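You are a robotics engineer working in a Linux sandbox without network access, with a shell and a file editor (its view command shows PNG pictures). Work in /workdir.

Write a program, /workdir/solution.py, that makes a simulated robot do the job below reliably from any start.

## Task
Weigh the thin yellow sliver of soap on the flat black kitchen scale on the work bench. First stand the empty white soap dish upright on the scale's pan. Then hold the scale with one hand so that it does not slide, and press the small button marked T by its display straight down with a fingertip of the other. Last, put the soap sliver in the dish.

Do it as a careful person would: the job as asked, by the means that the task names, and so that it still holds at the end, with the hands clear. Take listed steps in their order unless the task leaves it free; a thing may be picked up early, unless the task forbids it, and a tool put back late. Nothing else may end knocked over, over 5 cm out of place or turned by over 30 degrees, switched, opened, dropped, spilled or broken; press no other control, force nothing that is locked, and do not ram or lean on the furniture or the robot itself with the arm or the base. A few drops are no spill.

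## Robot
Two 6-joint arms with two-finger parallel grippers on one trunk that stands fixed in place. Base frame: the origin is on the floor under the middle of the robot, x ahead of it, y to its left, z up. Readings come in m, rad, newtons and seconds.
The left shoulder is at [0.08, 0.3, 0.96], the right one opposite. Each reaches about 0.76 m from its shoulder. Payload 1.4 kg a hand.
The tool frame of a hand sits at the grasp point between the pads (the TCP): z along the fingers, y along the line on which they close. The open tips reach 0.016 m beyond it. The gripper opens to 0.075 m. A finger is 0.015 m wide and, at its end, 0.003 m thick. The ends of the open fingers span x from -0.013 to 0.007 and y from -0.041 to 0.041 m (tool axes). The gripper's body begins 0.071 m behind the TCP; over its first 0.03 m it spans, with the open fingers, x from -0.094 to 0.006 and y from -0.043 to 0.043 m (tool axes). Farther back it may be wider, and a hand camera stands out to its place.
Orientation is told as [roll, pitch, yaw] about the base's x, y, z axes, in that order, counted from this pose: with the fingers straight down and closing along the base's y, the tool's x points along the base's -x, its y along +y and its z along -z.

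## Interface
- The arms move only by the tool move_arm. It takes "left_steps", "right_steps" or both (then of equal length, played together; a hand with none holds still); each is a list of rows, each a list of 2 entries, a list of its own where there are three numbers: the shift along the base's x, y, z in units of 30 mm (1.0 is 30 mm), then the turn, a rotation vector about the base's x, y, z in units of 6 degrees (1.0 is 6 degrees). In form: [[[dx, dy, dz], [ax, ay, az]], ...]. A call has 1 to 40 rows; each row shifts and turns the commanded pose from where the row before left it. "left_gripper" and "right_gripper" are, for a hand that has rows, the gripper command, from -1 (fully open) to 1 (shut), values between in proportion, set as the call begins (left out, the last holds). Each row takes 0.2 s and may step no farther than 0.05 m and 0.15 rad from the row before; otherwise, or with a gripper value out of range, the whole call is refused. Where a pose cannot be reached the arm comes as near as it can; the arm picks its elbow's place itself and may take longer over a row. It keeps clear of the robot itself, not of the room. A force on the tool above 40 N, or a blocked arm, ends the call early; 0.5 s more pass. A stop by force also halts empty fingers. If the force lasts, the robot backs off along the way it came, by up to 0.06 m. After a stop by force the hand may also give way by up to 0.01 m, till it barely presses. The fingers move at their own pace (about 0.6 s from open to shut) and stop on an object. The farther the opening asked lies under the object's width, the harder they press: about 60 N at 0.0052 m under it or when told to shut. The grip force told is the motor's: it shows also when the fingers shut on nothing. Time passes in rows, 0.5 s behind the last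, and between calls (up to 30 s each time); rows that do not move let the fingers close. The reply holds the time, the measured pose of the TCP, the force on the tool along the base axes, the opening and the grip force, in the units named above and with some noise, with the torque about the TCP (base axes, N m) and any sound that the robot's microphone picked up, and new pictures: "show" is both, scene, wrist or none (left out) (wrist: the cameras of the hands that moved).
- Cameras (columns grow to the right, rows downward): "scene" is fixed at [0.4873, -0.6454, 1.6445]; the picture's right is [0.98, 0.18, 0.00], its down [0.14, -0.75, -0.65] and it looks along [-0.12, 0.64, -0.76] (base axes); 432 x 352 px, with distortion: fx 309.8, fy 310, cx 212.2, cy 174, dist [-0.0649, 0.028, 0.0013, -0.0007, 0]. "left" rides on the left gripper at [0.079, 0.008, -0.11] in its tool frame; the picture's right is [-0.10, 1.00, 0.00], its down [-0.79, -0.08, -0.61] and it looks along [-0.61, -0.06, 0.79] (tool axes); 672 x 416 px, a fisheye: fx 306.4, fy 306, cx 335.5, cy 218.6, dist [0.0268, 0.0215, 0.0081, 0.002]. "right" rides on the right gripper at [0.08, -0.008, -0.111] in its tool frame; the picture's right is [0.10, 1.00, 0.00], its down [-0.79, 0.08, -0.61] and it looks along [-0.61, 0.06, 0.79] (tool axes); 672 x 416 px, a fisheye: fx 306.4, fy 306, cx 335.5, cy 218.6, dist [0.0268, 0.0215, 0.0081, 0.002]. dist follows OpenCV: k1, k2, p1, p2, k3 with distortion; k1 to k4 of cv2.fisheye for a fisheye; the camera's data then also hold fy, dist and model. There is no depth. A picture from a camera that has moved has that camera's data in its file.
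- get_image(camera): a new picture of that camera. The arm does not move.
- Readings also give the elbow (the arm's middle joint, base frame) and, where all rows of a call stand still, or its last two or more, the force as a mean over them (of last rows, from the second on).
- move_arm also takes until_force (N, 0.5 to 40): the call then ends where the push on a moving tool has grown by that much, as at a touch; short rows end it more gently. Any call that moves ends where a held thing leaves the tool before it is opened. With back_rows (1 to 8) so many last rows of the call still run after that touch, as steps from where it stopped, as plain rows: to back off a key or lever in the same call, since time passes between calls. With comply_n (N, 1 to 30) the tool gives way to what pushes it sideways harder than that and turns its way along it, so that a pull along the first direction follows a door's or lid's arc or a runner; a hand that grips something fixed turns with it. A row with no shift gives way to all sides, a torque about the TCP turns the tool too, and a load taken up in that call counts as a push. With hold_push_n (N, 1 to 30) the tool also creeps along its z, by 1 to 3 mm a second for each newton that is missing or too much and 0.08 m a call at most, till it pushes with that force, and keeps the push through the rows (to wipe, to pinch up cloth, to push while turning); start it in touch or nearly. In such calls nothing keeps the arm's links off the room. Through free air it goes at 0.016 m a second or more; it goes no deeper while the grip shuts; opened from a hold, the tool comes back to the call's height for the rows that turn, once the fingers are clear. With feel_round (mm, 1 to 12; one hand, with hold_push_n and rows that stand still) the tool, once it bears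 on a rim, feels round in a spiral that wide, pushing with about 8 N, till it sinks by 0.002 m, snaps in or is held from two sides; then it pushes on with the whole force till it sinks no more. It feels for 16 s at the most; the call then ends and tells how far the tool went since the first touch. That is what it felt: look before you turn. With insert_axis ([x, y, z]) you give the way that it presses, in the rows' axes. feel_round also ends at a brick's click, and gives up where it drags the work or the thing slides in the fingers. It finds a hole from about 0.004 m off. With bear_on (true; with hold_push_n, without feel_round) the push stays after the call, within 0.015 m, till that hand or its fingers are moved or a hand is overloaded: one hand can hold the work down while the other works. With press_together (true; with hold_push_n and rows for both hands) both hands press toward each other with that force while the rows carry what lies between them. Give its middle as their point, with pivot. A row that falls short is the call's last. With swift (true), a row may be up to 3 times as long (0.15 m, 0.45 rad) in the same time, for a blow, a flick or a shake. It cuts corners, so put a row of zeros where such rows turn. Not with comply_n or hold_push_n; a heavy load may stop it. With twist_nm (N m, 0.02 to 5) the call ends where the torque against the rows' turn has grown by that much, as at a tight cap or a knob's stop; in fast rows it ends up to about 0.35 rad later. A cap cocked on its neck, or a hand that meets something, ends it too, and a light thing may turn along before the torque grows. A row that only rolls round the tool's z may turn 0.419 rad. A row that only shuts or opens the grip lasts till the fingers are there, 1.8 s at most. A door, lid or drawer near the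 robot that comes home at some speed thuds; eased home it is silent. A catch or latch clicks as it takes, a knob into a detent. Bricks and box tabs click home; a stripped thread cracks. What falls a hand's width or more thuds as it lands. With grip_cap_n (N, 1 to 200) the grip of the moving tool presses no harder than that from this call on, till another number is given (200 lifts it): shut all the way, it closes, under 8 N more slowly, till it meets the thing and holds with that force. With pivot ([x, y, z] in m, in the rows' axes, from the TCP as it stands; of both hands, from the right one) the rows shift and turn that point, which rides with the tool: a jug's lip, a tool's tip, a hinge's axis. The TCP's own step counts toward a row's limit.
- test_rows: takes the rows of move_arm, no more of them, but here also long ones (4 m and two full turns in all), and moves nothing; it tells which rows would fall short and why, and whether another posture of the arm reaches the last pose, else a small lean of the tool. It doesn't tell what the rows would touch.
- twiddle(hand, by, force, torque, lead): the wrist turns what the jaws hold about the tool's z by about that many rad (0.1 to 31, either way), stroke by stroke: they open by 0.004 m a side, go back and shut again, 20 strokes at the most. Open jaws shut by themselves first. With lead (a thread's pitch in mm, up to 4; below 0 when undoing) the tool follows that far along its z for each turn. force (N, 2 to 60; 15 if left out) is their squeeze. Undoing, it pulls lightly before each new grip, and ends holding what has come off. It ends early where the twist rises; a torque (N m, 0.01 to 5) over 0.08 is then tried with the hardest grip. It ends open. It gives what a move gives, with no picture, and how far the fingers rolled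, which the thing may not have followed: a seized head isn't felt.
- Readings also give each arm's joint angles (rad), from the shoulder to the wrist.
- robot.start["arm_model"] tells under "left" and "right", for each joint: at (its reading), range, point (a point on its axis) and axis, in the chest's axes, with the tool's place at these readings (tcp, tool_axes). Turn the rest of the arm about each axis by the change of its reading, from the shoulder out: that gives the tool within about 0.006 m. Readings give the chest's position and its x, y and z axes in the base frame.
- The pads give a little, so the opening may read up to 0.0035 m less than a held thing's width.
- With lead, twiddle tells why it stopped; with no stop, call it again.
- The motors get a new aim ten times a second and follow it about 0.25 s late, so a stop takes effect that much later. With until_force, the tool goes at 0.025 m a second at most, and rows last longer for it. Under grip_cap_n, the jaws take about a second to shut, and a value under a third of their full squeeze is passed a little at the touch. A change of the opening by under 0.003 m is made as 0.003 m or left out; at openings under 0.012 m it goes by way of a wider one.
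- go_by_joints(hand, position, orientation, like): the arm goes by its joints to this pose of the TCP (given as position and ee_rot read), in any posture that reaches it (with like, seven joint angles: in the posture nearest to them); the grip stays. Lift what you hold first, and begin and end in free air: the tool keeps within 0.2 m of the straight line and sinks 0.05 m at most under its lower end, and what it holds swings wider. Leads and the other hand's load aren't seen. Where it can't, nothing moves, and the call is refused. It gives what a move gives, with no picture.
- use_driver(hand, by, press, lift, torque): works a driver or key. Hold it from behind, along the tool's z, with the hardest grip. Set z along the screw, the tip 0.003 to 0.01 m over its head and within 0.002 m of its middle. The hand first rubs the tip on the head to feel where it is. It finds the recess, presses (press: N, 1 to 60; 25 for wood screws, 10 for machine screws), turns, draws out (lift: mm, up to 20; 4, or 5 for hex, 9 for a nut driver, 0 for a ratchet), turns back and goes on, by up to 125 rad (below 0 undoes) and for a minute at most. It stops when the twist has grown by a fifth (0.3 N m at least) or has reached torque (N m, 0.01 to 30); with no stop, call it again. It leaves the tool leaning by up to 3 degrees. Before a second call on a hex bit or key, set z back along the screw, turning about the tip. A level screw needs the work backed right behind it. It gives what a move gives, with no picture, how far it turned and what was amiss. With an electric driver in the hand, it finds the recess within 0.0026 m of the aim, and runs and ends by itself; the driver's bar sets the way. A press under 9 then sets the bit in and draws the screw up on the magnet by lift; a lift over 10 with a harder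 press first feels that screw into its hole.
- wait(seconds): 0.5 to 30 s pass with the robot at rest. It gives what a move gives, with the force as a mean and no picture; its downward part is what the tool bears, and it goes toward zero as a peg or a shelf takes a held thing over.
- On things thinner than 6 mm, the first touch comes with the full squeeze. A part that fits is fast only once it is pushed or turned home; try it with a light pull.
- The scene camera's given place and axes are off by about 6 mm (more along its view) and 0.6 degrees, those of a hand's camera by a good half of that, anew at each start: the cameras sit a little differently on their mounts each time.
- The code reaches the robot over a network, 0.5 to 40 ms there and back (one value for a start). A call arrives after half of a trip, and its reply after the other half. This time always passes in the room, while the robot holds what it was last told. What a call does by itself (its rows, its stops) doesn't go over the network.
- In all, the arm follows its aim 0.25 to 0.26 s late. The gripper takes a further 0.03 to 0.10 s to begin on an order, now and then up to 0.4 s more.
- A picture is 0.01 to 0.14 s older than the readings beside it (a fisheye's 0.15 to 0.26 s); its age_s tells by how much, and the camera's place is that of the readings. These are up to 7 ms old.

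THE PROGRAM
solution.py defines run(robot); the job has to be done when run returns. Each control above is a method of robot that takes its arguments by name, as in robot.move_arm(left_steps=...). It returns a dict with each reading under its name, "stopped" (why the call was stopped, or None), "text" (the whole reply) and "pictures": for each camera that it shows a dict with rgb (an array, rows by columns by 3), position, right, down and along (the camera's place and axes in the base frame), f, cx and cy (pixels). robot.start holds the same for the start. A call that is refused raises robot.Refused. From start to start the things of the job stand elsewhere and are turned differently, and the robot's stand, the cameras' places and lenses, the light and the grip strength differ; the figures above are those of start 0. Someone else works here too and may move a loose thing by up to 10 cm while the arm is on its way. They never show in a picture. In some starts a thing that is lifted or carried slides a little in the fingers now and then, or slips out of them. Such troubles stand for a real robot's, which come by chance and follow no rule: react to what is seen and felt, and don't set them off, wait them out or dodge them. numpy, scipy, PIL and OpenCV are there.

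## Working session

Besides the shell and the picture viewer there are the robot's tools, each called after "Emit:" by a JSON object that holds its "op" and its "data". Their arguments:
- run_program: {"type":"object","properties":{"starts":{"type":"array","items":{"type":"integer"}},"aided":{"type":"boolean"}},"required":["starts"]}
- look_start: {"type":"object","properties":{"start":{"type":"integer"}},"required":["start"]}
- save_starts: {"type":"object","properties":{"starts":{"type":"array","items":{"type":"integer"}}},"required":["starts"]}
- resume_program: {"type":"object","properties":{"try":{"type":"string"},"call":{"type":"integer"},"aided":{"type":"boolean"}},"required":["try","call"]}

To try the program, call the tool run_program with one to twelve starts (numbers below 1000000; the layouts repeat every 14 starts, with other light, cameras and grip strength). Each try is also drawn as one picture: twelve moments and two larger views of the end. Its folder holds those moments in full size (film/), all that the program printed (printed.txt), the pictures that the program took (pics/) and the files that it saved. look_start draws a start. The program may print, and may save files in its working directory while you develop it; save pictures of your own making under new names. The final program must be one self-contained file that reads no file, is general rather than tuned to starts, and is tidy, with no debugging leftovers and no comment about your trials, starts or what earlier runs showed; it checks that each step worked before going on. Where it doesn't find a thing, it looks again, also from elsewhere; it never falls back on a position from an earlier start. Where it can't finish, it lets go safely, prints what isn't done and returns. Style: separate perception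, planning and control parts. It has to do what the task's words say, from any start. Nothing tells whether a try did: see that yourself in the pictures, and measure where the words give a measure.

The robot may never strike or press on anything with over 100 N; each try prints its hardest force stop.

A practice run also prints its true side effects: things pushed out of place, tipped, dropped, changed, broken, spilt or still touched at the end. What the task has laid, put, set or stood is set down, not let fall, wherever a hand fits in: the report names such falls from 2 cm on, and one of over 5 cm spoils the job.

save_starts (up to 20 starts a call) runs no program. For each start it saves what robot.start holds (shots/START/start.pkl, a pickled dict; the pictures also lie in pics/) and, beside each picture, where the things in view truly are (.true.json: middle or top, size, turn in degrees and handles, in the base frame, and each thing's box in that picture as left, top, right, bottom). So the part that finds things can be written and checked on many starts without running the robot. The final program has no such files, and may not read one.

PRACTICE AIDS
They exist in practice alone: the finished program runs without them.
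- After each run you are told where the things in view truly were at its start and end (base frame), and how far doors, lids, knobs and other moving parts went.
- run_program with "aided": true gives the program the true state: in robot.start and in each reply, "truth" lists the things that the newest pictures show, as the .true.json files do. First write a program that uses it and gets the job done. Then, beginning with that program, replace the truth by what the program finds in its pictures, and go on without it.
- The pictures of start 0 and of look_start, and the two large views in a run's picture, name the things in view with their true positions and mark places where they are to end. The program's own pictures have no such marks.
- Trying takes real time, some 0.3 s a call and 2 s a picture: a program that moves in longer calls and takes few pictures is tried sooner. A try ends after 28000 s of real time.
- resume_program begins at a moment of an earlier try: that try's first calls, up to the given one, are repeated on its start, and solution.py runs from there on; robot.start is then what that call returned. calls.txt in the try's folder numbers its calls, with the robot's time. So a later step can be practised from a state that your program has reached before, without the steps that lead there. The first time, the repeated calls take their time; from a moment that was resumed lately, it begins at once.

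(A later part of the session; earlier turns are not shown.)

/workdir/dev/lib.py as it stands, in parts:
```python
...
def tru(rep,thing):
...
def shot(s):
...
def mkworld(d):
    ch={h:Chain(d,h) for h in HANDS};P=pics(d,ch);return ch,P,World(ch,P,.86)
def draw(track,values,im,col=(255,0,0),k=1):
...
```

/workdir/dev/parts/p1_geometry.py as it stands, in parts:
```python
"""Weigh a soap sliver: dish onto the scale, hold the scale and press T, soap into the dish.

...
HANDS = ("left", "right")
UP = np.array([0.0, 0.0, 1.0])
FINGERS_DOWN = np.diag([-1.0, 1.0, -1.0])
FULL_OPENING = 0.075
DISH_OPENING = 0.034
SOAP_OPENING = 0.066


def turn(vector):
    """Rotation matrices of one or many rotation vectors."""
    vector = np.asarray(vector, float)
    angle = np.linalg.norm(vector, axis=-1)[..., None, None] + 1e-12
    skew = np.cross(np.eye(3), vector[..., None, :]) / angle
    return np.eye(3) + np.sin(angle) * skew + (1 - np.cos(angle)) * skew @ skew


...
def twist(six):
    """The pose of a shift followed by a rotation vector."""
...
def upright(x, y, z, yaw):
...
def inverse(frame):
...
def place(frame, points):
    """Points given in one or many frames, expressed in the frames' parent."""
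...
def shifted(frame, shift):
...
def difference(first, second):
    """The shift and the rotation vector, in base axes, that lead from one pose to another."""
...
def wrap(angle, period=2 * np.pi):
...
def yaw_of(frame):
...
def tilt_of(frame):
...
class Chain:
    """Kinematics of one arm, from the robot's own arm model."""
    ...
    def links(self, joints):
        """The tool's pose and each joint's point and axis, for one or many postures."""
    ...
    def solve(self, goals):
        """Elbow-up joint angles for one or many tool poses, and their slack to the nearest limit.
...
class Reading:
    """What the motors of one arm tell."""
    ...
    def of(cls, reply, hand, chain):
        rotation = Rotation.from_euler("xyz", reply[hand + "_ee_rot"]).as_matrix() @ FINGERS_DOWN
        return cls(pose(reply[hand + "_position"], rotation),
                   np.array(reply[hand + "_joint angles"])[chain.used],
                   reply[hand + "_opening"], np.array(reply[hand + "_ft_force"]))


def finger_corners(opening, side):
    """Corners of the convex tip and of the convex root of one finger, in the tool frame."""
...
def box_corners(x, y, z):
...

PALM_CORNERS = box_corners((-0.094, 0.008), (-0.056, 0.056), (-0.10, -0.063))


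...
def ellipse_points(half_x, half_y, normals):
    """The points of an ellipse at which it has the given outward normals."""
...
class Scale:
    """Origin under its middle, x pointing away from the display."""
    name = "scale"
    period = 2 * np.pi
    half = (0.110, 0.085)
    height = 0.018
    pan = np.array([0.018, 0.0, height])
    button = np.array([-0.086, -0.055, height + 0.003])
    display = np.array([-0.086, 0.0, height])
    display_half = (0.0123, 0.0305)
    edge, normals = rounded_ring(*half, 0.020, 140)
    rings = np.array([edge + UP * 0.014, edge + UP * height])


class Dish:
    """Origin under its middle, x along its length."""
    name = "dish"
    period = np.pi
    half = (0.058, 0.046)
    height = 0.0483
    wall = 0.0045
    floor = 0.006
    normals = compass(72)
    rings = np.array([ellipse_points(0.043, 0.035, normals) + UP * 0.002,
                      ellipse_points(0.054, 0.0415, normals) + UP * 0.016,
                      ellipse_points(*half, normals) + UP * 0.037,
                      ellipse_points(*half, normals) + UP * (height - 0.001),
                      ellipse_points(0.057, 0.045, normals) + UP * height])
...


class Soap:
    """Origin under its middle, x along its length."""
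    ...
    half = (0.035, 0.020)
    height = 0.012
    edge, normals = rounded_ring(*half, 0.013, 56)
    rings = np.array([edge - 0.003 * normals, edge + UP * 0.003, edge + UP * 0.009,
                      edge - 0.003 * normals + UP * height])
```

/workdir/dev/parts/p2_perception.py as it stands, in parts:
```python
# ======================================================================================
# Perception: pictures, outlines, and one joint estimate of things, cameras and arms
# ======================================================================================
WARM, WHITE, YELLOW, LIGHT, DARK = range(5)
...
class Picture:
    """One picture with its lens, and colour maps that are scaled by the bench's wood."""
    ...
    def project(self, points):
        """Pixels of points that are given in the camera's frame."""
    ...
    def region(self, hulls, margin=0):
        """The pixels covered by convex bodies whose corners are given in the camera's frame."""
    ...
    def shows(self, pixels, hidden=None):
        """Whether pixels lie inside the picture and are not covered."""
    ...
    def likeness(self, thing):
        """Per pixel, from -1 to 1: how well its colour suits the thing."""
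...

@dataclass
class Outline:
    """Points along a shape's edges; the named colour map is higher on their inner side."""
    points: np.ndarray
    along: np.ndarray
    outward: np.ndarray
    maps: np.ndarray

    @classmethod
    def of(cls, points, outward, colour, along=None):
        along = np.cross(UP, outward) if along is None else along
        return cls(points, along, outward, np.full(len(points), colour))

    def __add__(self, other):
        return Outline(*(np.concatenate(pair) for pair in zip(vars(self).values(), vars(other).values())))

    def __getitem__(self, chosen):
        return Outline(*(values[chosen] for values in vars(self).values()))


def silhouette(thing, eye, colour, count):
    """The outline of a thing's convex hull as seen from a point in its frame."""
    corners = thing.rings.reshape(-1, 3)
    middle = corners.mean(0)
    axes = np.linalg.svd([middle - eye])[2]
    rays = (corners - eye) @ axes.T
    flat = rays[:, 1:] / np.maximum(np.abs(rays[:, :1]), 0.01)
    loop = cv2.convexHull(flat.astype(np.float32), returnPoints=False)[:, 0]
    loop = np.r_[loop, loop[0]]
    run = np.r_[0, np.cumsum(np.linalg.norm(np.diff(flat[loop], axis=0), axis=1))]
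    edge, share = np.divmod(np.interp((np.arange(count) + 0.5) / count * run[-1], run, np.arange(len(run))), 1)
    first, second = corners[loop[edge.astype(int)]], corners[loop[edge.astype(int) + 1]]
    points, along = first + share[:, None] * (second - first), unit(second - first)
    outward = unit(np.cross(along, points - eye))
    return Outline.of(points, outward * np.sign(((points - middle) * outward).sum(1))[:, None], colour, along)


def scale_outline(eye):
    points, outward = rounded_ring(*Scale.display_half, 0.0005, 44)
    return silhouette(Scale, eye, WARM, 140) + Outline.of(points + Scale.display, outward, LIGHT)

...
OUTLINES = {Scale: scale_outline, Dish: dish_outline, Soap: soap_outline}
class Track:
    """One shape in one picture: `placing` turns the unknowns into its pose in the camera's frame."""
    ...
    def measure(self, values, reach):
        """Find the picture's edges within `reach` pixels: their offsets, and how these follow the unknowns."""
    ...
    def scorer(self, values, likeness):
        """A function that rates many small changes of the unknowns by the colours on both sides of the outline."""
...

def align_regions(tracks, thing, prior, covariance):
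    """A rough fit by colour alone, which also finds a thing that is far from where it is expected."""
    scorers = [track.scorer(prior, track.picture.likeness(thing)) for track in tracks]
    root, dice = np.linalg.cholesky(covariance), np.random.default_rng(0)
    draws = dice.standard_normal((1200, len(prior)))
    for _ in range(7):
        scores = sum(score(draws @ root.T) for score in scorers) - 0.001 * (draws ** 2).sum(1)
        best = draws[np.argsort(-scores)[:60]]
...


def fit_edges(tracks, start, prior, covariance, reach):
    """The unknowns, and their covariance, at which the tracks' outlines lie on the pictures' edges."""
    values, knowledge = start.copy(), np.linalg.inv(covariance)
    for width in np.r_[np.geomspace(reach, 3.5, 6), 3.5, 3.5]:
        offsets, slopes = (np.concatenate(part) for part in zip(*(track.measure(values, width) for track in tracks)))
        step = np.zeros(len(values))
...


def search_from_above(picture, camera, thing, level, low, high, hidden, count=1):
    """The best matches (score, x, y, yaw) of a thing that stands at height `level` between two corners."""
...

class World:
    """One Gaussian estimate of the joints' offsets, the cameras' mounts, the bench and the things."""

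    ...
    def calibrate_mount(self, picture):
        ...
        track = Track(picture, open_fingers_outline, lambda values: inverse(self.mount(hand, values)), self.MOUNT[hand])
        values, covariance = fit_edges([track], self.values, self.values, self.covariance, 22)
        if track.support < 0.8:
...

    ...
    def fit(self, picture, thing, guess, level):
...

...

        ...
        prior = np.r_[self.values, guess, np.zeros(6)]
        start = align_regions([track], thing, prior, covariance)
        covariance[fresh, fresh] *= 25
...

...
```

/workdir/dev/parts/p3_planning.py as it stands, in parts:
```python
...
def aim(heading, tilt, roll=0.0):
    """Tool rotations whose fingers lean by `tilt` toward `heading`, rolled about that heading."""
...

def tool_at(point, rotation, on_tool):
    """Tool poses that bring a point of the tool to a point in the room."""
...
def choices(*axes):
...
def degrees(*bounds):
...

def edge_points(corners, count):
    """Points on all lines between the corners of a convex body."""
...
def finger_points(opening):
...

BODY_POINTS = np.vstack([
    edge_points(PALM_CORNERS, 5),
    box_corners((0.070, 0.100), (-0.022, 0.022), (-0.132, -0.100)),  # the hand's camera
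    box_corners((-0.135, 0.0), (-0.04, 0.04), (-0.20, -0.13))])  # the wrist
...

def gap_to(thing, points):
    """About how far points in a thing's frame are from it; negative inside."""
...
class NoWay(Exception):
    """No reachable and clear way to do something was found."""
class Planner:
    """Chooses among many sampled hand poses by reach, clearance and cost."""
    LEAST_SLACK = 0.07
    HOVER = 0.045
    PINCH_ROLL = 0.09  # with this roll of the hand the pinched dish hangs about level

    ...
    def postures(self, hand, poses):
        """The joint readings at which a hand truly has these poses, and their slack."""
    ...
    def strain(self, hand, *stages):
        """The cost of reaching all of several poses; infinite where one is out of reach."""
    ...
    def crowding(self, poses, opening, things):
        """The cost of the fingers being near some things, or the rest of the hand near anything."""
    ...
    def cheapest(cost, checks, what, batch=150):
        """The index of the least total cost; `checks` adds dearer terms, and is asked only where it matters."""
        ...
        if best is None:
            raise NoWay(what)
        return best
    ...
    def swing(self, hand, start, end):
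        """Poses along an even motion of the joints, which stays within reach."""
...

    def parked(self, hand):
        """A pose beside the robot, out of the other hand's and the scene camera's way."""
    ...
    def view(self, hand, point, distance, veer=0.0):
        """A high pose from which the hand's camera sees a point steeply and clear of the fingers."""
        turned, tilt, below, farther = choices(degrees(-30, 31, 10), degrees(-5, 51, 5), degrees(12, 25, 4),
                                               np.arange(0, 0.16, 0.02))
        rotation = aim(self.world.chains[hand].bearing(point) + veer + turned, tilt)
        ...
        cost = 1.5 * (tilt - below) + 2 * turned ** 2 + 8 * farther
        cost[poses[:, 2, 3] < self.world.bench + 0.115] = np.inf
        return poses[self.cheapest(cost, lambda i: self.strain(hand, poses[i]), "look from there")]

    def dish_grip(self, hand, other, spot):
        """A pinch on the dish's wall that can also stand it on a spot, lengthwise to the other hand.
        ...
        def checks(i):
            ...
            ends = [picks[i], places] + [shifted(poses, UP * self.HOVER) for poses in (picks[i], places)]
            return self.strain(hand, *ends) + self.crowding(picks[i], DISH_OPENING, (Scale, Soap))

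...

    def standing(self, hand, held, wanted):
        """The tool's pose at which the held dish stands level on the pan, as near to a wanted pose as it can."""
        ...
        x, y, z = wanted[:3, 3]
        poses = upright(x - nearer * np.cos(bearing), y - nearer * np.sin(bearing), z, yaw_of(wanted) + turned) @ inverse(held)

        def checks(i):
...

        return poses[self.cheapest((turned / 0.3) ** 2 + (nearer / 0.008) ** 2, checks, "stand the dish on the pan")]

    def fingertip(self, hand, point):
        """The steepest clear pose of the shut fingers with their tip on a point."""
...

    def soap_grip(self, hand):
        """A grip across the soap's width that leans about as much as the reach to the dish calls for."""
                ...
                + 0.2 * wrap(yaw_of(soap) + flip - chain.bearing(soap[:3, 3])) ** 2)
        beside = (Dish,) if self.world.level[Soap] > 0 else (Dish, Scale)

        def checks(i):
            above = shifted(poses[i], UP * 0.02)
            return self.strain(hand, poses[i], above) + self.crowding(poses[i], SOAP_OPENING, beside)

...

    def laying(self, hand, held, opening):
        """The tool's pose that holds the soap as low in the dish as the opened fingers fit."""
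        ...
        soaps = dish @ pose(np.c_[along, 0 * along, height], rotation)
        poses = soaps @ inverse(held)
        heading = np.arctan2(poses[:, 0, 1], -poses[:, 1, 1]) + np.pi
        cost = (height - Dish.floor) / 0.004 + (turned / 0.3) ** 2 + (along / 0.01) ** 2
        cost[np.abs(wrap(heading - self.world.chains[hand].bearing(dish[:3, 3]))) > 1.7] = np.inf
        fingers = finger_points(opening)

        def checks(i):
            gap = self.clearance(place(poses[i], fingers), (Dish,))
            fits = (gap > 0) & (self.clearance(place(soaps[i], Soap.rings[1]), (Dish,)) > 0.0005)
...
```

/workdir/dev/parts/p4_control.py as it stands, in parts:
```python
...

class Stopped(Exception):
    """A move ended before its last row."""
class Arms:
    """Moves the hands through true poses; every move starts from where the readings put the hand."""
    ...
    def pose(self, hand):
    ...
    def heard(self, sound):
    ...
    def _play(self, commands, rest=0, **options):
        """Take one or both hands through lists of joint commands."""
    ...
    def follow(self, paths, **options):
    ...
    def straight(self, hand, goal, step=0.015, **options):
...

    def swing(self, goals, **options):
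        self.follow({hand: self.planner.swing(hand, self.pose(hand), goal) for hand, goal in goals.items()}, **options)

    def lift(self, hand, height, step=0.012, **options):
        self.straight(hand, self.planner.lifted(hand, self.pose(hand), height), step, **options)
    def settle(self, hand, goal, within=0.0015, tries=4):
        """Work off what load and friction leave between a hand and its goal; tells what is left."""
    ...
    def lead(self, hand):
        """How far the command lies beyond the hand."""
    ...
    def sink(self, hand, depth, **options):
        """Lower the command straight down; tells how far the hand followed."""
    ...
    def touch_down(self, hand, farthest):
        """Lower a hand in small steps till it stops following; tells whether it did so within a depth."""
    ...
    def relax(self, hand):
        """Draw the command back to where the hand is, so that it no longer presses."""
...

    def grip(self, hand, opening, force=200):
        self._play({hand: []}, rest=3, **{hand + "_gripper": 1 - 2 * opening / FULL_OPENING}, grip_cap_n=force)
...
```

View /workdir/dev/w.png

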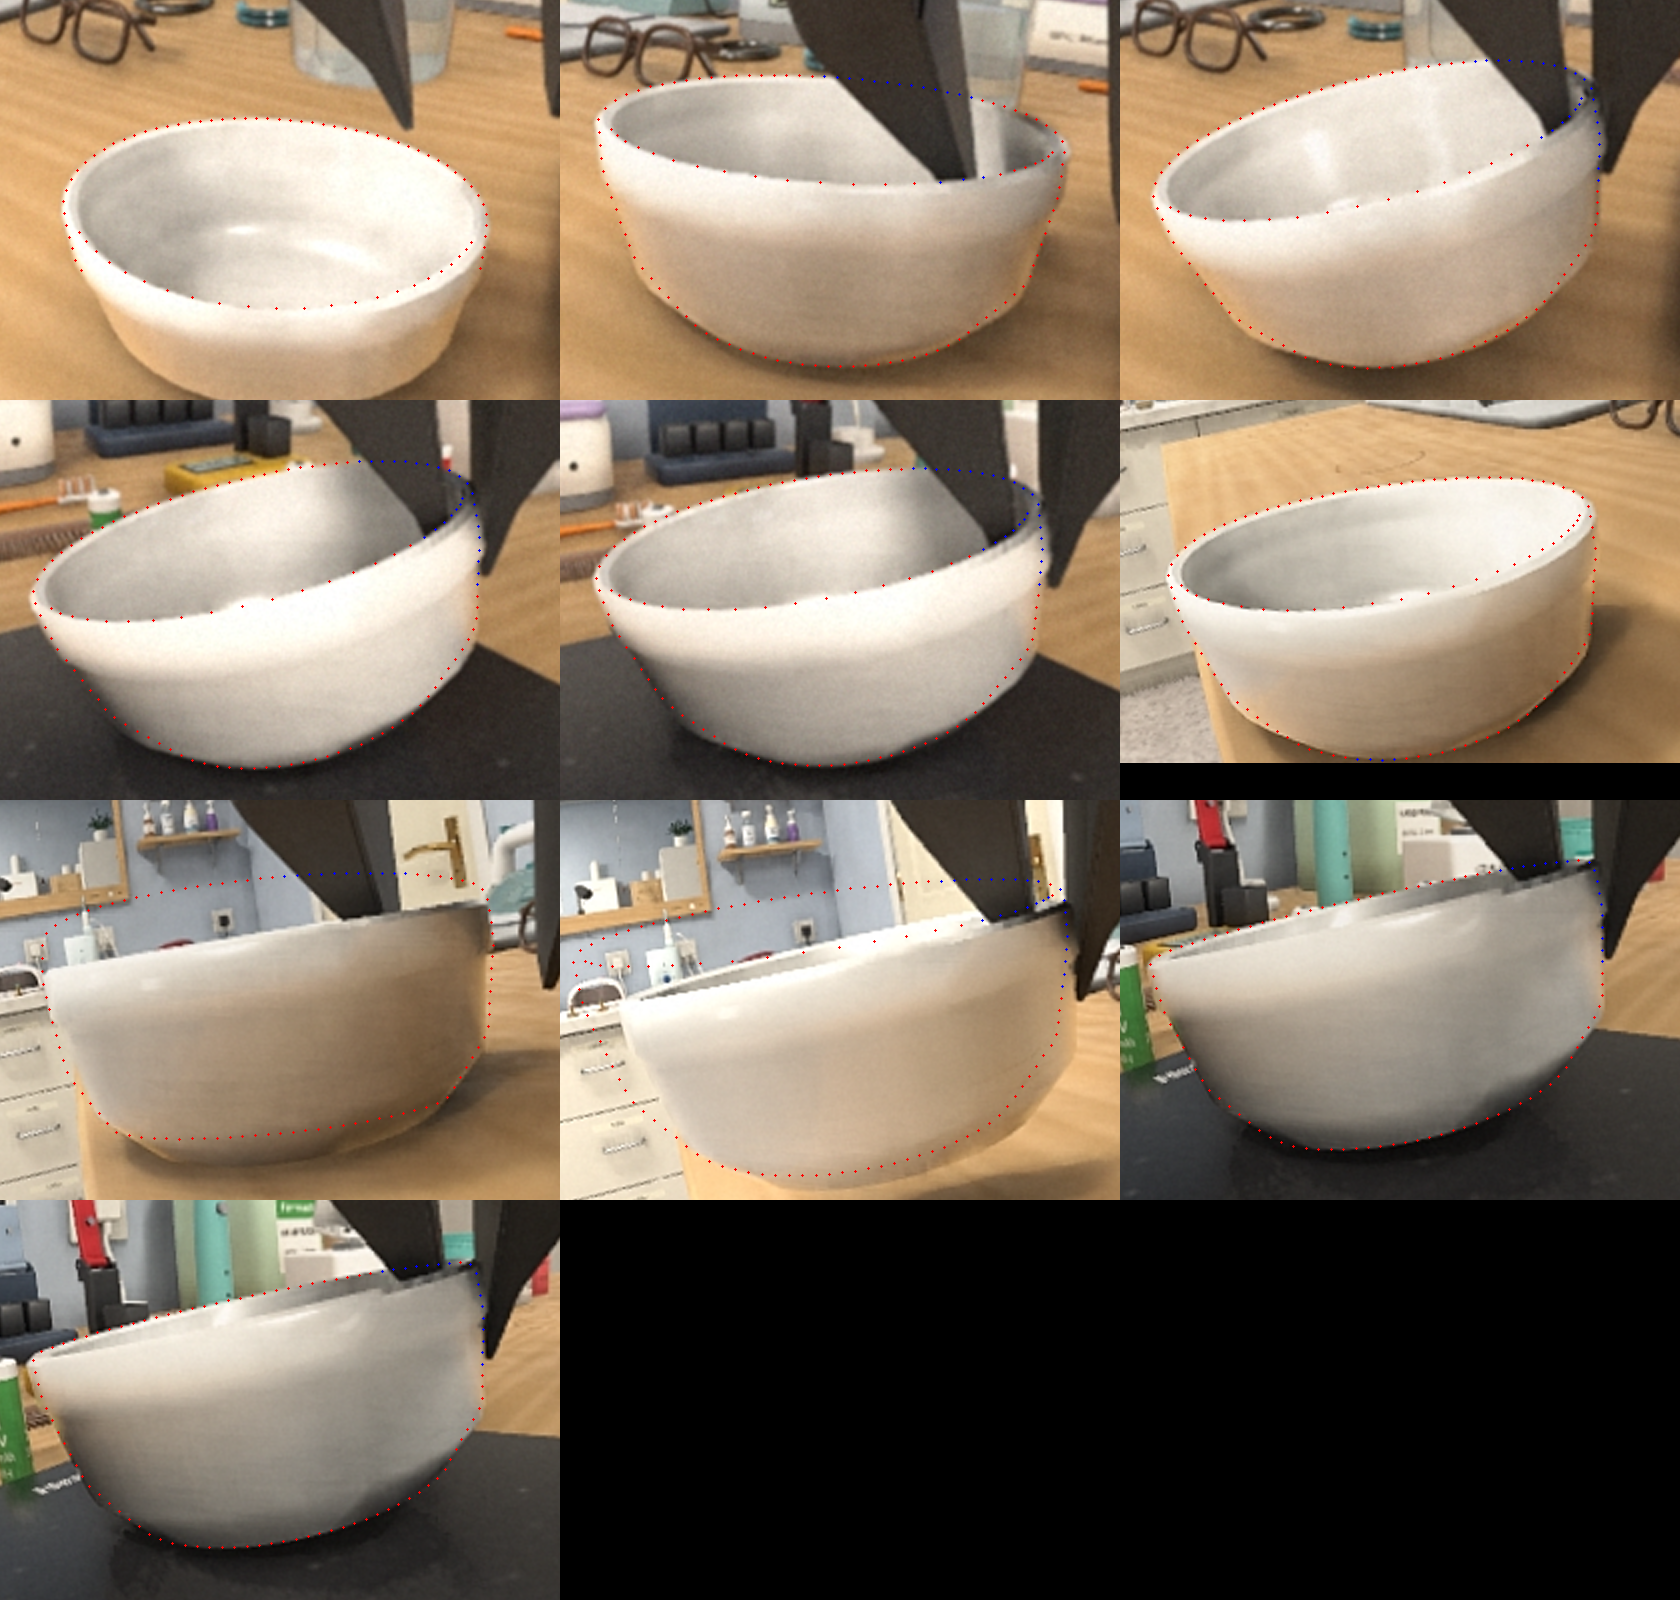

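```bash
cd /workdir/dev; python3 - <<'E'
p='parts/p2_perception.py';s=open(p).read()
a=s.index('class World:')
s=s[:a]+'''@dataclass
class Sighting:
    """A thing's fitted outline, with the estimate that follows from it."""
    thing: type
    rest: np.ndarray
    track: Track
    values: np.ndarray
    covariance: np.ndarray

    @property
    def convincing(self):
        return self.track.visible > 0.45 and self.track.support > (0.62 if self.track.picture.camera == "scene" else 0.68)

    @property
    def quality(self):
        return self.track.visible * (self.track.support - 0.4)


class World:
    """One Gaussian estimate of the joints' offsets, the cameras' mounts, the bench and the things."""

    ARM = {"left": np.arange(0, 6), "right": np.arange(6, 12)}
    MOUNT = {"left": np.arange(12, 18), "right": np.arange(18, 24), "scene": np.arange(24, 30)}
    BENCH = 30
    THING = {Scale: np.arange(31, 34), Dish: np.arange(34, 37), Soap: np.arange(37, 40)}
    SIZE = 40
    ZONE = (0.24, -0.58), (0.74, 0.58)

    def __init__(self, chains, pictures):
        self.chains = chains
        self.mounts = {hand: inverse(pictures[hand].readings[hand].tool) @ pictures[hand].told_pose for hand in HANDS}
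        self.values = np.zeros(self.SIZE)
        self.values[self.BENCH] = NOMINAL_BENCH_HEIGHT
        arm, mount = [0.025, 0.035, 0.04, 0.045, 0.04, 0.045], [0.004, 0.004, 0.006] + [0.006] * 3
        scene = [0.006, 0.006, 0.010] + [0.010] * 3
        self.covariance = np.diag(np.square(arm * 2 + mount * 2 + scene + [0.006] + [1.0] * 9))
        self.rest = {}  # by thing whose place is known: how it is raised and leans over that place on the bench
        self.held = {}  # by hand: the thing in it and its pose in the tool frame

    # ---- where things are

    @property
    def bench(self):
        return self.values[self.BENCH]

    def knows(self, thing):
        return thing in self.rest

    def level(self, thing):
        return self.rest[thing][2, 3]

    def pose_of(self, thing):
        x, y, yaw = self.values[self.THING[thing]]
        return upright(x, y, self.bench, yaw) @ self.rest[thing]

    def relative(self, thing, base):
        return inverse(self.pose_of(base)) @ self.pose_of(thing)

    def assume(self, thing, frame, spread):
        """Take a thing to have come to rest at or under this pose, whatever was known of it."""
        index = self.THING[thing]
        self.values[index] = frame[0, 3], frame[1, 3], yaw_of(frame)
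        self.covariance[index, :] = self.covariance[:, index] = 0
        self.covariance[index, index] = np.square([spread, spread, spread / thing.half[1]])
        self.rest[thing] = pose(UP * self.footing(thing, self.values[index])[0])

    def forget(self, thing):
        self.rest.pop(thing, None)

    def footing(self, thing, spot):
        """How high above the bench a thing stands at an (x, y, yaw), and whether the scale's edge makes it lean."""
        if thing is Scale or not self.knows(Scale):
            return 0.0, False
        foot = place(inverse(self.pose_of(Scale)) @ upright(*spot[:2], 0, spot[2]), thing.rings[0])
        share = (np.abs(foot[:, :2]) < Scale.half).all(1).mean()
        if share < 0.03 or share > 0.7:
            return Scale.height * (share > 0.5), False
        return 0.7 * Scale.height, True

    def tool(self, hand, reading, values=None):
        """Where a hand truly is at this reading."""
        offsets = (self.values if values is None else values)[self.ARM[hand]]
        true, told = self.chains[hand].tool(np.array([reading.joints + offsets, reading.joints]))
        return true @ inverse(told) @ reading.tool

    def mount(self, hand, values=None):
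        return self.mounts[hand] @ twist((self.values if values is None else values)[self.MOUNT[hand]])

    def camera(self, picture, values=None):
        values, name = self.values if values is None else values, picture.camera
        if name == "scene":
            return picture.told_pose @ twist(values[self.MOUNT[name]])
        return self.tool(name, picture.readings[name], values) @ self.mount(name, values)

    def cover(self, picture, thing):
        """The pixels in which the robot, its load or the dish may stand in front of a thing."""
        to_camera, mask = inverse(self.camera(picture)), picture.hidden.copy()
        cube = box_corners(*[(-1, 1)] * 3)
        for hand, reading in picture.readings.items():
            frame = to_camera @ self.tool(hand, reading)
            parts = finger_corners(reading.opening, 1) + finger_corners(reading.opening, -1) + [box_corners(*PALM)]
            if hand in self.held and self.held[hand][0] is not thing:
                load, in_tool = self.held[hand]
                parts.append(place(in_tool, load.rings.reshape(-1, 3)))
            hulls = [place(frame, part) for part in parts]
            if hand == picture.camera:
                hulls.append(place(frame, box_corners(PALM[0], (-0.07, 0.07), (-0.07, -0.11))))
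            else:
                joints = place(to_camera, self.chains[hand].links(reading.joints)[1])
                line = [joints[1], joints[2], joints[3], joints[4], place(frame, (-0.044, 0, -0.10))]
                hulls += [np.vstack([a + 0.032 * cube, b + 0.032 * cube]) for a, b in zip(line, line[1:])]
                hulls.append(np.vstack([place(frame, box_corners(*HAND_CAMERA)), line[-1] + 0.005 * cube]))
            mask |= picture.region(hulls, 4 if hand == picture.camera else 1)
        if thing is not Dish and self.knows(Dish):
            mask |= picture.region([place(to_camera @ self.pose_of(Dish), Dish.rings.reshape(-1, 3))], 3)
        return mask

    # ---- learning from pictures

    def calibrate_mount(self, picture):
        """Fix a hand camera's place by its own open fingers; tells whether they were seen well."""
        hand = picture.camera
        track = Track(picture, open_fingers_outline, lambda values: inverse(self.mount(hand, values)), self.MOUNT[hand])
        values, covariance = fit_edges([track], self.values, self.values, self.covariance, 22)
        if track.support < 0.8:
            return False
        self.values, self.covariance = values, covariance
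        return True

    def guesses(self, picture, thing, anywhere):
        """Likely (x, y, yaw) of a thing: where it was, then the best matches around there or on the whole bench."""
        known = self.values[self.THING[thing]] * self.knows(thing)
        if self.knows(thing):
            yield known
        low, high = self.ZONE if anywhere else (known[:2] - 0.14, known[:2] + 0.14)
        camera, level = self.camera(picture), self.level(thing) if self.knows(thing) else 0.0
        for score, x, y, yaw in search_from_above(picture, camera, thing, self.bench + level, low, high,
                                                  self.cover(picture, thing), 3):
            if score > 0.3:
                guess = np.array([x, y, known[2] + wrap(yaw - known[2], np.pi)])
                rise = self.footing(thing, guess)[0] - level
                guess[:2] += (camera[:2, 3] - guess[:2]) * rise / (camera[2, 3] - self.bench - level - thing.height)
                yield guess

    def fit(self, picture, thing, guess):
        """Fit a thing's outline afresh, starting from a guess; nothing is stored yet."""
        level, leaning = self.footing(thing, guess)
        fresh, lean, shake = np.split(np.arange(12) + self.SIZE, [3, 6])
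        spread = np.zeros(self.SIZE + 12)
        spread[self.ARM.get(picture.camera, [])] = 0.0015
        spread[fresh] = 0.012, 0.012, 0.012 / thing.half[0]
        spread[lean] = (0.005, 0.2, 0.2) if leaning else 1e-6
        spread[shake] = 1e-4 if picture.camera == "scene" else [0.0012] * 3 + [0.003] * 3
        covariance = np.diag(spread ** 2)
        covariance[:self.SIZE, :self.SIZE] += self.covariance

        def rest(values):
            rise, *angles = values[lean] * leaning
            return pose(UP * (level + rise), turn([*angles, 0]))

        def placing(values):
            x, y, yaw = values[fresh]
            camera = self.camera(picture, values) @ twist(values[shake])
            return inverse(camera) @ upright(x, y, values[self.BENCH], yaw) @ rest(values)

        unknowns = np.r_[self.MOUNT[picture.camera], self.ARM.get(picture.camera, []), self.BENCH, fresh, lean, shake]
        track = Track(picture, OUTLINES[thing], placing, unknowns.astype(int), self.cover(picture, thing))
        prior = np.r_[self.values, guess, np.zeros(9)]
        starts = align_regions([track], thing, prior, covariance), prior
        covariance[fresh, fresh] *= 25
        values, covariance = fit_best(track, starts, prior, covariance, 5 if picture.camera == "scene" else 10)
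        return Sighting(thing, rest(values), track, values, covariance)

    def sight(self, picture, thing, anywhere=False):
        """The best convincing sighting of a thing, near its known place or anywhere on the bench, or None."""
        best = None
        for guess in self.guesses(picture, thing, anywhere):
            sighting = self.fit(picture, thing, guess)
            found = sighting.values[self.SIZE:self.SIZE + 3]
            if self.footing(thing, found) != self.footing(thing, guess):
                sighting = self.fit(picture, thing, found)
            if sighting.convincing and (best is None or sighting.quality > best.quality):
                best = sighting
            if best and best.track.support > 0.85 and best.track.visible > 0.55:
                break
        return best

    def accept(self, sighting):
        """Store a sighting; tells how far the thing is from where it was, or 0 where it has stayed."""
        thing, values, covariance = sighting.thing, sighting.values, sighting.covariance
        old, fresh, moved = self.THING[thing], np.arange(3) + self.SIZE, np.inf
        if self.knows(thing):
            link = np.zeros((3, len(values)))
            link[:, old], link[:, fresh] = np.eye(3), -np.eye(3)
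            gap = link @ values
            gap[2] = wrap(gap[2], thing.period)
            spread = link @ covariance @ link.T + np.diag(np.square([0.0015, 0.0015, thing.yaw_doubt]))
            moved = np.hypot(*gap[:2]) + thing.half[1] * abs(gap[2])
            if gap @ np.linalg.solve(spread, gap) < 16:
                gain = covariance @ link.T @ np.linalg.inv(spread)
                values, covariance, moved = values - gain @ gap, covariance - gain @ link @ covariance, 0.0
        keep = np.arange(self.SIZE)
        keep[old] = fresh
        self.values, self.covariance = values[keep], covariance[np.ix_(keep, keep)]
        self.rest[thing] = sighting.rest
        return moved

    def refit_held(self, picture):
        """Measure how the thing lies in the hand that took the picture; tells whether it was seen well."""
        hand = picture.camera
        thing, guess = self.held[hand]
        to_camera = inverse(self.mount(hand))
        track = Track(picture, OUTLINES[thing], lambda values: to_camera @ twist(values) @ guess, range(6),
                      self.cover(picture, thing))
        prior, covariance = np.zeros(6), np.diag(np.square(thing.play))
        values, _ = fit_best(track, (prior, align_regions([track], thing, prior, covariance)), prior, covariance, 10)
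        if track.support > 0.55:
            self.held[hand] = thing, twist(values) @ guess
        return track.support > 0.55

    # ---- what pictures tell of the weighing

    def display_is_zero(self, picture):
        """Whether the display shows a lone nought before its unit; None where it cannot be read."""
        up, across = np.meshgrid(np.linspace(0.9, -0.9, 44), np.linspace(0.94, -0.94, 116), indexing="ij")
        points = Scale.display + np.stack([up * Scale.display_half[0], across * Scale.display_half[1], 0 * up], -1)
        pixels = picture.project(place(inverse(self.camera(picture)) @ self.pose_of(Scale), points))
        if picture.shows(pixels, self.cover(picture, Scale)).mean() < 0.97:
            return None
        light = cv2.remap(picture.maps[LIGHT], pixels.astype(np.float32), None, cv2.INTER_CUBIC)
        dark, pale = np.percentile(light, (3, 70))
        if dark > 0.7 * pale:
            return None
        boxes = cv2.connectedComponentsWithStats((light < (dark + pale) / 2).astype(np.uint8))[2][1:]
        signs = [(left, left + width) for left, _, width, height, _ in boxes
                 if height > 14 and left > 0 and left + width < light.shape[1]]
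        if len(signs) < 2:
            return None
        return bool(np.ptp(signs) < 0.52 * light.shape[1])

    def soap_in_dish(self, picture):
        """Whether the soap's yellow shows through the dish's mouth."""
        mouth = picture.region([place(inverse(self.camera(picture)) @ self.pose_of(Dish), Dish.lip * (0.9, 0.9, 1))])
        mouth &= ~self.cover(picture, Dish)
        return mouth.any() and (picture.likeness(Soap)[mouth] > 0).mean() > 0.04


'''
s=s.replace('''def search_from_above(''','''def fit_best(track, starts, prior, covariance, reach):
    """The edge fit with the most support, of those from several starting values."""
    fits = []
    for start in starts:
        fit = fit_edges([track], start, prior, covariance, reach)
        fits.append((track.support, track.visible, fit))
        if track.support > 0.85:
            break
    track.support, track.visible, fit = max(fits, key=lambda entry: entry[0] * min(entry[1], 0.5))
    return fit


def search_from_above(''')
# single track everywhere
s=s.replace('''def align_regions(tracks, thing, prior, covariance):''','''def align_regions(track, thing, prior, covariance):''')
s=s.replace("    scorers = [track.scorer(prior, track.picture.likeness(thing)) for track in tracks]\n","    score = track.scorer(prior, track.picture.likeness(thing))\n")
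s=s.replace("scores = sum(score(draws @ root.T) for score in scorers) -","scores = score(draws @ root.T) -")
s=s.replace("def fit_edges(tracks,","def fit_edges(track,").replace("the tracks' outlines lie on the pictures' edges","a track's outline lies on the picture's edges")
s=s.replace("offsets, slopes = (np.concatenate(part) for part in zip(*(track.measure(values, width) for track in tracks)))","offsets, slopes = track.measure(values, width)")
s=s.replace("fit_edges([track]","fit_edges(track").replace("align_regions([track]","align_regions(track")
open(p,'w').write(s)

p='parts/p1_geometry.py';s=open(p).read()
s=s.replace("PALM_CORNERS = box_corners((-0.094, 0.008), (-0.056, 0.056), (-0.10, -0.063))\n",'''# The rest of a hand, as boxes that are given by their spans along the tool's axes.
PALM = (-0.094, 0.008), (-0.056, 0.056), (-0.10, -0.063)
HAND_CAMERA = (0.072, 0.098), (-0.020, 0.020), (-0.130, -0.103)
WRIST = (-0.135, 0.0), (-0.04, 0.04), (-0.20, -0.10)
''')
s=s.replace("FULL_OPENING = 0.075\nDISH_OPENING = 0.034\nSOAP_OPENING = 0.066\n","FULL_OPENING = 0.075\nNOMINAL_BENCH_HEIGHT = 0.86  # the pictures refine it\n")
s=s.replace('''    button = np.array''','''    ledge = np.array([-0.086, 0.058, height])  # on the display's strip, which is not weighed
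    button = np.array''')
s=s.replace("    half = (0.110, 0.085)\n    height = 0.018\n","    half = (0.110, 0.085)\n    height = 0.018\n    yaw_doubt = 0.012\n")
s=s.replace("    wall = 0.0045\n","    yaw_doubt = 0.05\n    play = (0.004, 0.002, 0.004, 0.12, 0.12, 0.12)  # how far it may slide and swing in a grip, in tool axes\n    wall = 0.0045\n")
s=s.replace("    height = 0.012\n","    height = 0.012\n    yaw_doubt = 0.04\n    play = (0.006, 0.002, 0.006, 0.06, 0.2, 0.06)\n")
open(p,'w').write(s)

p='parts/p3_planning.py';s=open(p).read()
a=s.index('BODY_POINTS =');b=s.index('def gap_to')
s=s[:a]+'''BODY_POINTS = np.vstack([edge_points(box_corners(*box), 5) for box in (PALM, HAND_CAMERA, WRIST)])
FINGERTIP = np.array([0.005, 0.0, 0.016])
OPENING = {Dish: 0.034, Soap: 0.068}  # of the fingers as they come down around a thing


def gap_between_hands(poses, other):
    """About how far the hand at each of some poses is from the other hand."""
    points = place(inverse(other) @ poses, BODY_POINTS)[..., None, :]
    low, high = np.moveaxis([PALM, HAND_CAMERA, WRIST], -1, 0)
    return np.linalg.norm(np.maximum(np.maximum(low - points, points - high), 0), axis=-1).min((-1, -2))


'''+s[b:]
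s=s.replace("DISH_OPENING","OPENING[Dish]").replace("SOAP_OPENING","OPENING[Soap]")
s=s.replace("    HOVER = 0.045\n","    HOVER = 0.045  # above a grip or a press, for a last look\n    CRUISE = 0.11  # above the bench, for an empty hand on its way\n    LOOKOUT = 0.155  # above the bench, for a hand that looks\n")
s=s.replace("cost[poses[:, 2, 3] < self.world.bench + 0.115]","cost[poses[:, 2, 3] < self.world.bench + self.LOOKOUT]").replace("np.arange(0, 0.16, 0.02))","np.arange(0, 0.22, 0.02))")
s=s.replace('''    def parked(self''','''    def transit(self, hand, start, goal):
        """Poses that lead up out of the things' level, across, and down to a goal."""
        first, last = (self.lifted(hand, end, max(self.world.bench + self.CRUISE - end[2, 3], 0)) for end in (start, goal))
        return join(self.line(start, first, 0.02), self.swing(hand, first, last), self.line(last, goal, 0.02))

    def carriage(self, hand, start, goal, thing):
        """Poses that carry a held thing to a goal, no higher than the things on its way call for."""
        path = self.line(start, goal, 0.012)
        in_tool = self.world.held[hand][1]
        load = np.vstack([place(in_tool, thing.rings[:2, ::4].reshape(-1, 3)), BODY_POINTS])
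        rises = np.arange(-0.05, 0.06, 0.004)
        points = place(shifted(path[:, None], rises[:, None] * UP), load)
        clear = np.ones(points.shape[:2], bool) & (points[..., 2].min(-1) > self.world.bench + 0.02)
        for other in (Scale, Dish, Soap):
            if self.world.knows(other):
                local = place(inverse(self.world.pose_of(other)), points)
                inside = (np.abs(local[..., :2]) < np.add(other.half, 0.02)).all(-1) & (local[..., 2] < other.height + 0.011)
                clear &= ~inside.any(-1)
        heights = path[:, 2, 3] + rises[clear.argmax(1)]
        heights[[0, -1]] = path[[0, -1], 2, 3]
        steps = np.abs(np.subtract.outer(*2 * [np.arange(len(path))]))
        path[1:-1, 2, 3] = (heights - 0.008 * steps).max(1)[1:-1]
        return np.array([start] + [self.lifted(hand, each, 0.0) for each in path[1:]])

    def parked(self''')
s=s.replace('''def edge_points(''','''def join(*paths):
    """One path of several, each of which starts where the one before it ends."""
    return np.concatenate([paths[0][:1]] + [path[1:] for path in paths if np.abs(path[-1] - path[0]).max() > 1e-4])


def edge_points(''')
a=s.index('    def fingertip(');b=s.index('    def soap_grip')
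s=s[:a]+'''    def fingertip(self, hand, point, beside=None):
        """The steepest clear pose of the shut fingers with their tip on a point, beside the other hand's pose."""
        turned, tilt = choices(degrees(-45, 46, 5), degrees(0, 51, 3))
        heading = self.world.chains[hand].bearing(point) + turned
        poses = tool_at(point, aim(heading, tilt), FINGERTIP)

        def checks(i):
            cost = self.strain(hand, poses[i], shifted(poses[i], UP * 0.03)) + self.crowding(poses[i], 0.0, (Dish, Soap))
            if beside is None:
                return cost
            gap = np.min([gap_between_hands(poses[i], shifted(beside, UP * rise)) for rise in (0, 0.05, 0.1)], 0)
            return cost + np.where(gap > 0.008, (np.maximum(0.025 - gap, 0) / 0.01) ** 2, np.inf)

        straight_on = wrap(heading - yaw_of(self.world.pose_of(Scale))) ** 2
        return poses[self.cheapest(5 * tilt ** 2 + turned ** 2 + straight_on, checks, "put a fingertip on the scale")]

'''+s[b:]
s=s.replace('''        beside = (Dish,) if self.world.level[Soap] > 0 else (Dish, Scale)
''','''        beside = (Dish,) if self.world.level(Soap) > 0 else (Dish, Scale)
''')
s=s.replace("heading = np.arctan2(poses[:, 0, 1], -poses[:, 1, 1]) + np.pi","heading = np.arctan2(-poses[:, 0, 1], poses[:, 1, 1])")
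s=s.replace("def standing(self, hand, held, wanted):","def standing(self, hand, wanted):").replace("yaw_of(wanted) + turned) @ inverse(held)","yaw_of(wanted) + turned)\n        poses = poses @ inverse(self.world.held[hand][1])")
s=s.replace("def laying(self, hand, held, opening):","def laying(self, hand, opening):").replace("poses = soaps @ inverse(held)","poses = soaps @ inverse(self.world.held[hand][1])")
open(p,'w').write(s)

p='parts/p4_control.py';s=open(p).read()
a=s.index("    def swing(self, goals");b=s.index("    def lift(")
s=s[:a]+'''    def transit(self, goals, **options):
        self.follow({hand: self.planner.transit(hand, self.pose(hand), goal) for hand, goal in goals.items()}, **options)

'''+s[b:]
a=s.index("    def grip(")
s=s[:a]+'''    def bear_down(self, hand, force, until=None):
        """Press on in small steps till the push has grown to a force, or a sound is heard; tells which it was."""
        while self.lead(hand)[2] > -0.07:
            self.sink(hand, 0.004, rest=2)
            if until and self.heard(until):
                return until
            if self.readings[hand].force[2] > force:
                return "force"
        return None

    def grip(self, hand, opening, force=200):
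        """Open or shut the fingers; tells where they came to rest."""
        self._play({hand: []}, rest=3, grip_cap_n=force, **fingers(hand, opening))
        return self.readings[hand].opening


'''
s=s.replace('''class Stopped(''','''def fingers(hand, opening):
    """The option of a move that sets a hand's opening."""
    return {hand + "_gripper": float(np.clip(1 - 2 * opening / FULL_OPENING, -1, 1))}


class Stopped(''')
open(p,'w').write(s)
p='parts/p1_geometry.py';s=open(p).read()
s=s.replace('''                   reply[hand + "_opening"], np.array(reply[hand + "_ft_force"]))''','''                   reply[hand + "_opening"], np.array(reply.get(hand + "_mean force", reply[hand + "_ft_force"])))''')
open(p,'w').write(s)
E
cat > parts/p5_job.py <<'E'
# ======================================================================================
# The job: its steps, the check after each of them, and what to do when one fails
# ======================================================================================

class Trouble(Exception):
    """A step did not work out."""


MISHAPS = (Trouble, NoWay, Stopped)
VIEW_DISTANCE = {Scale: 0.27, Dish: 0.22, Soap: 0.22}
GRIP_WIDTH = {Dish: (0.002, 0.016), Soap: (0.030, 0.050)}
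GRIP_FORCE = {Dish: 200, Soap: 18}
HOLD_FORCE, MOST_PRESS_FORCE = 7.0, 32.0


def other_hand(hand):
    return HANDS[hand == HANDS[0]]


class Job:
    ATTEMPTS = 6

    def __init__(self, robot):
        chains = {hand: Chain(robot.start, hand) for hand in HANDS}
        readings = {hand: Reading.of(robot.start, hand, chains[hand]) for hand in HANDS}
        pictures = {hand: Picture(hand, robot.start["pictures"][hand], readings) for hand in HANDS}
        self.world = World(chains, pictures)
        self.planner = Planner(self.world)
        self.arms = Arms(robot, self.world, self.planner)
        self.uncalibrated = [hand for hand in HANDS if not self.world.calibrate_mount(pictures[hand])]
        self.picture = None  # the one in which a thing was last seen
        self.taken_from = {}  # by hand: its pose when it took what it holds

    # ---- looking

    def see(self, camera, thing, anywhere=False, picture=None):
        """Look for a thing from where a camera is; tells how far it has moved, or None where it is not seen."""
        picture = picture or self.arms.picture(camera)
        sighting = self.world.sight(picture, thing, anywhere)
        if sighting is None:
            return None
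        self.picture = picture
        return self.world.accept(sighting)

    def look(self, hand, thing):
        """See a thing from near by, if need be from several sides; tells whether it was there."""
        for veer in (0.0, 0.0, 0.5, -0.5):
            self.visit(hand, self.planner.view(hand, self.world.pose_of(thing)[:3, 3], VIEW_DISTANCE[thing], veer))
            moved = self.see(hand, thing)
            if moved is not None and moved < 0.04:
                return True
        return False

    def leads(self, thing):
        """Goes through all ways of spotting a thing, and yields whenever it has a place for it."""
        if self.world.knows(thing):
            yield
        self.world.forget(thing)
        self.park(*HANDS)
        if self.see("scene", thing, anywhere=True) is not None:
            yield
        for hand, point in self.planner.search_points():
            self.world.forget(thing)
            self.visit(hand, self.planner.view(hand, point, 0.3))
            if self.see(hand, thing, anywhere=True) is not None:
                yield

    def find(self, thing, hand=None):
        """Have a close look at a thing, wherever it is, with a given hand or the nearer one; tells which."""
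        for _ in self.leads(thing):
            chosen = hand or self.planner.nearer_hand(self.world.pose_of(thing)[:3, 3])
            if self.look(chosen, thing):
                return chosen
        self.world.forget(thing)
        raise Trouble(f"the {thing.name} was not found")

    def inspect(self, hand):
        """Look at the scale and at what stands on it; tells whether the dish stands well on the pan."""
        self.find(Scale, hand)
        if not self.world.knows(Dish) or self.see(hand, Dish, picture=self.picture) is None:
            self.find(Dish)
        dish = self.world.relative(Dish, Scale)
        return np.abs(dish[:3, 3] - Scale.pan).max() < 0.022 and tilt_of(dish) < 0.05

    def reads_zero(self, hand):
        """Whether the display shows zero, from the last picture or else from better places."""
        for veer in (None, 0.0, -0.4, 0.4):
            if veer is not None:
                self.visit(hand, self.planner.view(hand, place(self.world.pose_of(Scale), Scale.display), 0.2, veer))
                self.see(hand, Scale)
            zero = self.world.display_is_zero(self.picture)
            if zero is not None:
                return zero
        raise Trouble("the display could not be read")

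    # ---- moving

    def park(self, *hands):
        goals = {hand: self.planner.parked(hand) for hand in hands}
        goals = {hand: goal for hand, goal in goals.items()
                 if np.linalg.norm(difference(self.arms.pose(hand), goal)[0]) > 0.05}
        if goals:
            self.arms.transit(goals, rest=1)

    def visit(self, hand, goal, opening=FULL_OPENING):
        """Take an empty hand to a pose, with the other one out of its way."""
        self.park(other_hand(hand))
        self.arms.transit({hand: goal}, rest=1, **fingers(hand, opening))

    def take(self, hand, thing, plan):
        """Grip a thing and lift it a little; `plan` gives the grip for where the thing is."""
        for _ in range(3):
            grip = plan()
            on_thing = inverse(self.world.pose_of(thing)) @ grip
            self.visit(hand, self.planner.lifted(hand, grip, Planner.HOVER), OPENING[thing])
            moved = self.see(hand, thing)
            if moved is None:
                self.find(thing, hand)
            elif moved < 0.008:
                break
        else:
            raise Trouble(f"the {thing.name} was not seen under the fingers")
        grip = self.world.pose_of(thing) @ on_thing
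        above = shifted(grip, UP * 0.007 * (thing is Soap))
        self.arms.straight(hand, above, 0.008)
        if self.arms.settle(hand, above, 0.002, 3) > 0.007:
            raise Trouble(f"the fingers did not get down around the {thing.name}")
        if thing is Soap:
            self.arms.touch_down(hand, 0.014)
            self.arms.relax(hand)
        low, high = GRIP_WIDTH[thing]
        if not low < self.arms.grip(hand, 0.0, GRIP_FORCE[thing]) < high:
            raise Trouble(f"the fingers did not close on the {thing.name}")
        self.taken_from[hand] = self.arms.pose(hand)
        in_tool = inverse(self.arms.pose(hand)) @ self.world.pose_of(thing)
        in_tool[1, 3] = inverse(on_thing)[1, 3]  # the closing fingers centre the thing
        self.world.held[hand] = thing, in_tool
        self.world.forget(thing)
        lifted = self.planner.lifted(hand, self.arms.pose(hand), 0.028)
        self.arms.straight(hand, lifted, 0.007)
        self.arms.settle(hand, lifted, 0.004, 2)
        self.check_load(hand)

    def holds(self, hand):
        return hand in self.world.held and self.arms.readings[hand].opening > GRIP_WIDTH[self.world.held[hand][0]][0]

    def check_load(self, hand):
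        """Make sure that the hand still has its thing, and see how it lies in the fingers by now."""
        if not self.holds(hand):
            raise Trouble(f"the {self.world.held[hand][0].name} slipped out")
        self.world.refit_held(self.arms.picture(hand))

    def carry(self, hand, goal):
        self.arms.follow({hand: self.planner.carriage(hand, self.arms.pose(hand), goal, self.world.held[hand][0])})
        self.arms.settle(hand, goal, 0.003, 2)
        self.check_load(hand)

    def release(self, hand, margin):
        """Let go of a thing where it is, and draw the fingers up out of it."""
        thing, in_tool = self.world.held.pop(hand)
        self.world.assume(thing, self.arms.pose(hand) @ in_tool, 0.01)
        self.arms.grip(hand, self.arms.readings[hand].opening + margin)
        self.arms.lift(hand, 0.055, 0.008)

    def set_down(self, hand, goal, farthest):
        """Lower what a hand holds till it bears on something, and let go of it."""
        self.arms.straight(hand, shifted(goal, UP * 0.008), 0.006)
        if not self.arms.touch_down(hand, farthest):
            raise Trouble("nothing was felt under the load")
        self.arms.relax(hand)
        self.release(hand, 0.016)

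    def recover(self):
        """Put back what is held, and take both hands up and away."""
        for hand in HANDS:
            self.arms.relax(hand)
            if self.holds(hand):
                self.carry(hand, self.planner.lifted(hand, self.taken_from[hand], 0.028))
                self.set_down(hand, self.taken_from[hand], 0.04)
            elif hand in self.world.held:
                self.release(hand, 0.0)
            elif self.arms.pose(hand)[2, 3] < self.world.bench + 0.06:
                self.arms.grip(hand, self.arms.readings[hand].opening + 0.012)
        for hand in HANDS:
            self.park(hand)

    # ---- the steps

    def survey(self):
        self.park(*HANDS)
        self.uncalibrated = [hand for hand in self.uncalibrated if not self.world.calibrate_mount(self.arms.picture(hand))]
        picture = self.arms.picture("scene")
        for thing in (Scale, Dish, Soap):
            self.see("scene", thing, True, picture)

    def stand_dish(self):
        hand = self.planner.nearer_hand(self.world.pose_of(Dish)[:3, 3]) if self.world.knows(Dish) else HANDS[0]
        self.find(Scale, hand)
        hand = self.find(Dish)
        spot = place(self.world.pose_of(Scale), Scale.pan)
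        if np.linalg.norm(self.world.pose_of(Dish)[:3, 3] - spot) > 0.018:
            self.take(hand, Dish, lambda: self.planner.dish_grip(hand, spot))
            for _ in range(3):
                self.carry(hand, shifted(self.planner.standing(hand), UP * 0.016))
                if (self.see("scene", Scale) or 0.0) < 0.012:
                    break
            self.set_down(hand, self.planner.standing(hand), 0.025)
        if not self.inspect(other_hand(hand)):
            raise Trouble("the dish does not stand well on the pan")

    def tare(self):
        scale = self.world.pose_of(Scale)
        presser = HANDS[int(place(scale, Scale.button)[1] < place(scale, Scale.ledge)[1])]
        holder = other_hand(presser)

        def plan():
            frame = self.world.pose_of(Scale)
            press = self.planner.fingertip(presser, place(frame, Scale.button))
            return press, self.planner.fingertip(holder, place(frame, Scale.ledge), beside=press)

        self.find(Scale, holder)
        press, hold = plan()
        self.visit(holder, self.planner.lifted(holder, hold, Planner.HOVER), 0.0)
        if (self.see(holder, Scale) or 0.0) > 0.008:
            raise Trouble("the scale was moved")
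        self.hold_down(holder, plan()[1])
        self.press_button(presser, press)
        zero = self.see(presser, Scale) is not None and self.world.display_is_zero(self.picture)
        self.arms.transit({presser: self.planner.parked(presser)})
        self.arms.relax(holder)
        self.arms.lift(holder, 0.04, 0.008)
        self.find(Scale, presser)
        if not self.reads_zero(presser):
            raise Trouble("the display did not go to zero")

    def hold_down(self, hand, hold):
        above = shifted(hold, UP * 0.010)
        self.arms.straight(hand, above, 0.008)
        self.arms.settle(hand, above, 0.002, 2)
        if not self.arms.touch_down(hand, 0.022) or not self.arms.bear_down(hand, HOLD_FORCE):
            raise Trouble("the scale was not felt under the holding hand")

    def press_button(self, hand, press):
        on_scale = inverse(self.world.pose_of(Scale)) @ press
        self.arms.transit({hand: self.planner.lifted(hand, press, 0.035)}, rest=1, **fingers(hand, 0.0))
        moved = self.see(hand, Scale)
        if moved is None or moved > 0.012:
            raise Trouble("the scale is not where it was")
        above = shifted(self.world.pose_of(Scale) @ on_scale, UP * 0.008)
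        self.arms.straight(hand, above, 0.007)
        self.arms.settle(hand, above, 0.0015, 3)
        clicked = self.arms.bear_down(hand, MOST_PRESS_FORCE, until="click") == "click"
        if clicked:
            self.arms.sink(hand, 0.003)
        self.arms.relax(hand)
        self.arms.lift(hand, 0.035, 0.008, rest=1)
        if not clicked:
            raise Trouble("the button did not click")

    def lay_soap(self):
        hand = self.planner.nearer_hand(self.world.pose_of(Soap)[:3, 3]) if self.world.knows(Soap) else HANDS[1]
        if not self.shows_soap(hand):
            hand = self.find(Soap)
            self.take(hand, Soap, lambda: self.planner.soap_grip(hand))
            opening = self.arms.readings[hand].opening + 0.007
            for _ in range(3):
                self.carry(hand, self.planner.over_dish(hand, opening))
                if (self.see(hand, Dish) or 0.0) < 0.008:
                    break
            goal = self.planner.laying(hand, opening)
            for height in (0.03, 0.0):
                self.arms.straight(hand, shifted(goal, UP * height), 0.006)
                self.arms.settle(hand, shifted(goal, UP * height), 0.0015, 2)
            self.release(hand, 0.007)
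            if not self.shows_soap(hand):
                raise Trouble("the soap is not in the dish")
        if self.reads_zero(hand):
            raise Trouble("the display shows no weight")

    def shows_soap(self, hand):
        self.find(Dish, hand)
        return self.world.soap_in_dish(self.picture)

    # ---- the whole

    def attempt(self, step):
        """Try a step till it works; gives what went wrong last where it never does."""
        for _ in range(self.ATTEMPTS):
            try:
                return step()
            except MISHAPS as mishap:
                trouble = str(mishap)
                print("Trying again:", trouble)
            self.withdraw()
        return trouble

    def withdraw(self):
        for _ in range(3):
            try:
                return self.recover()
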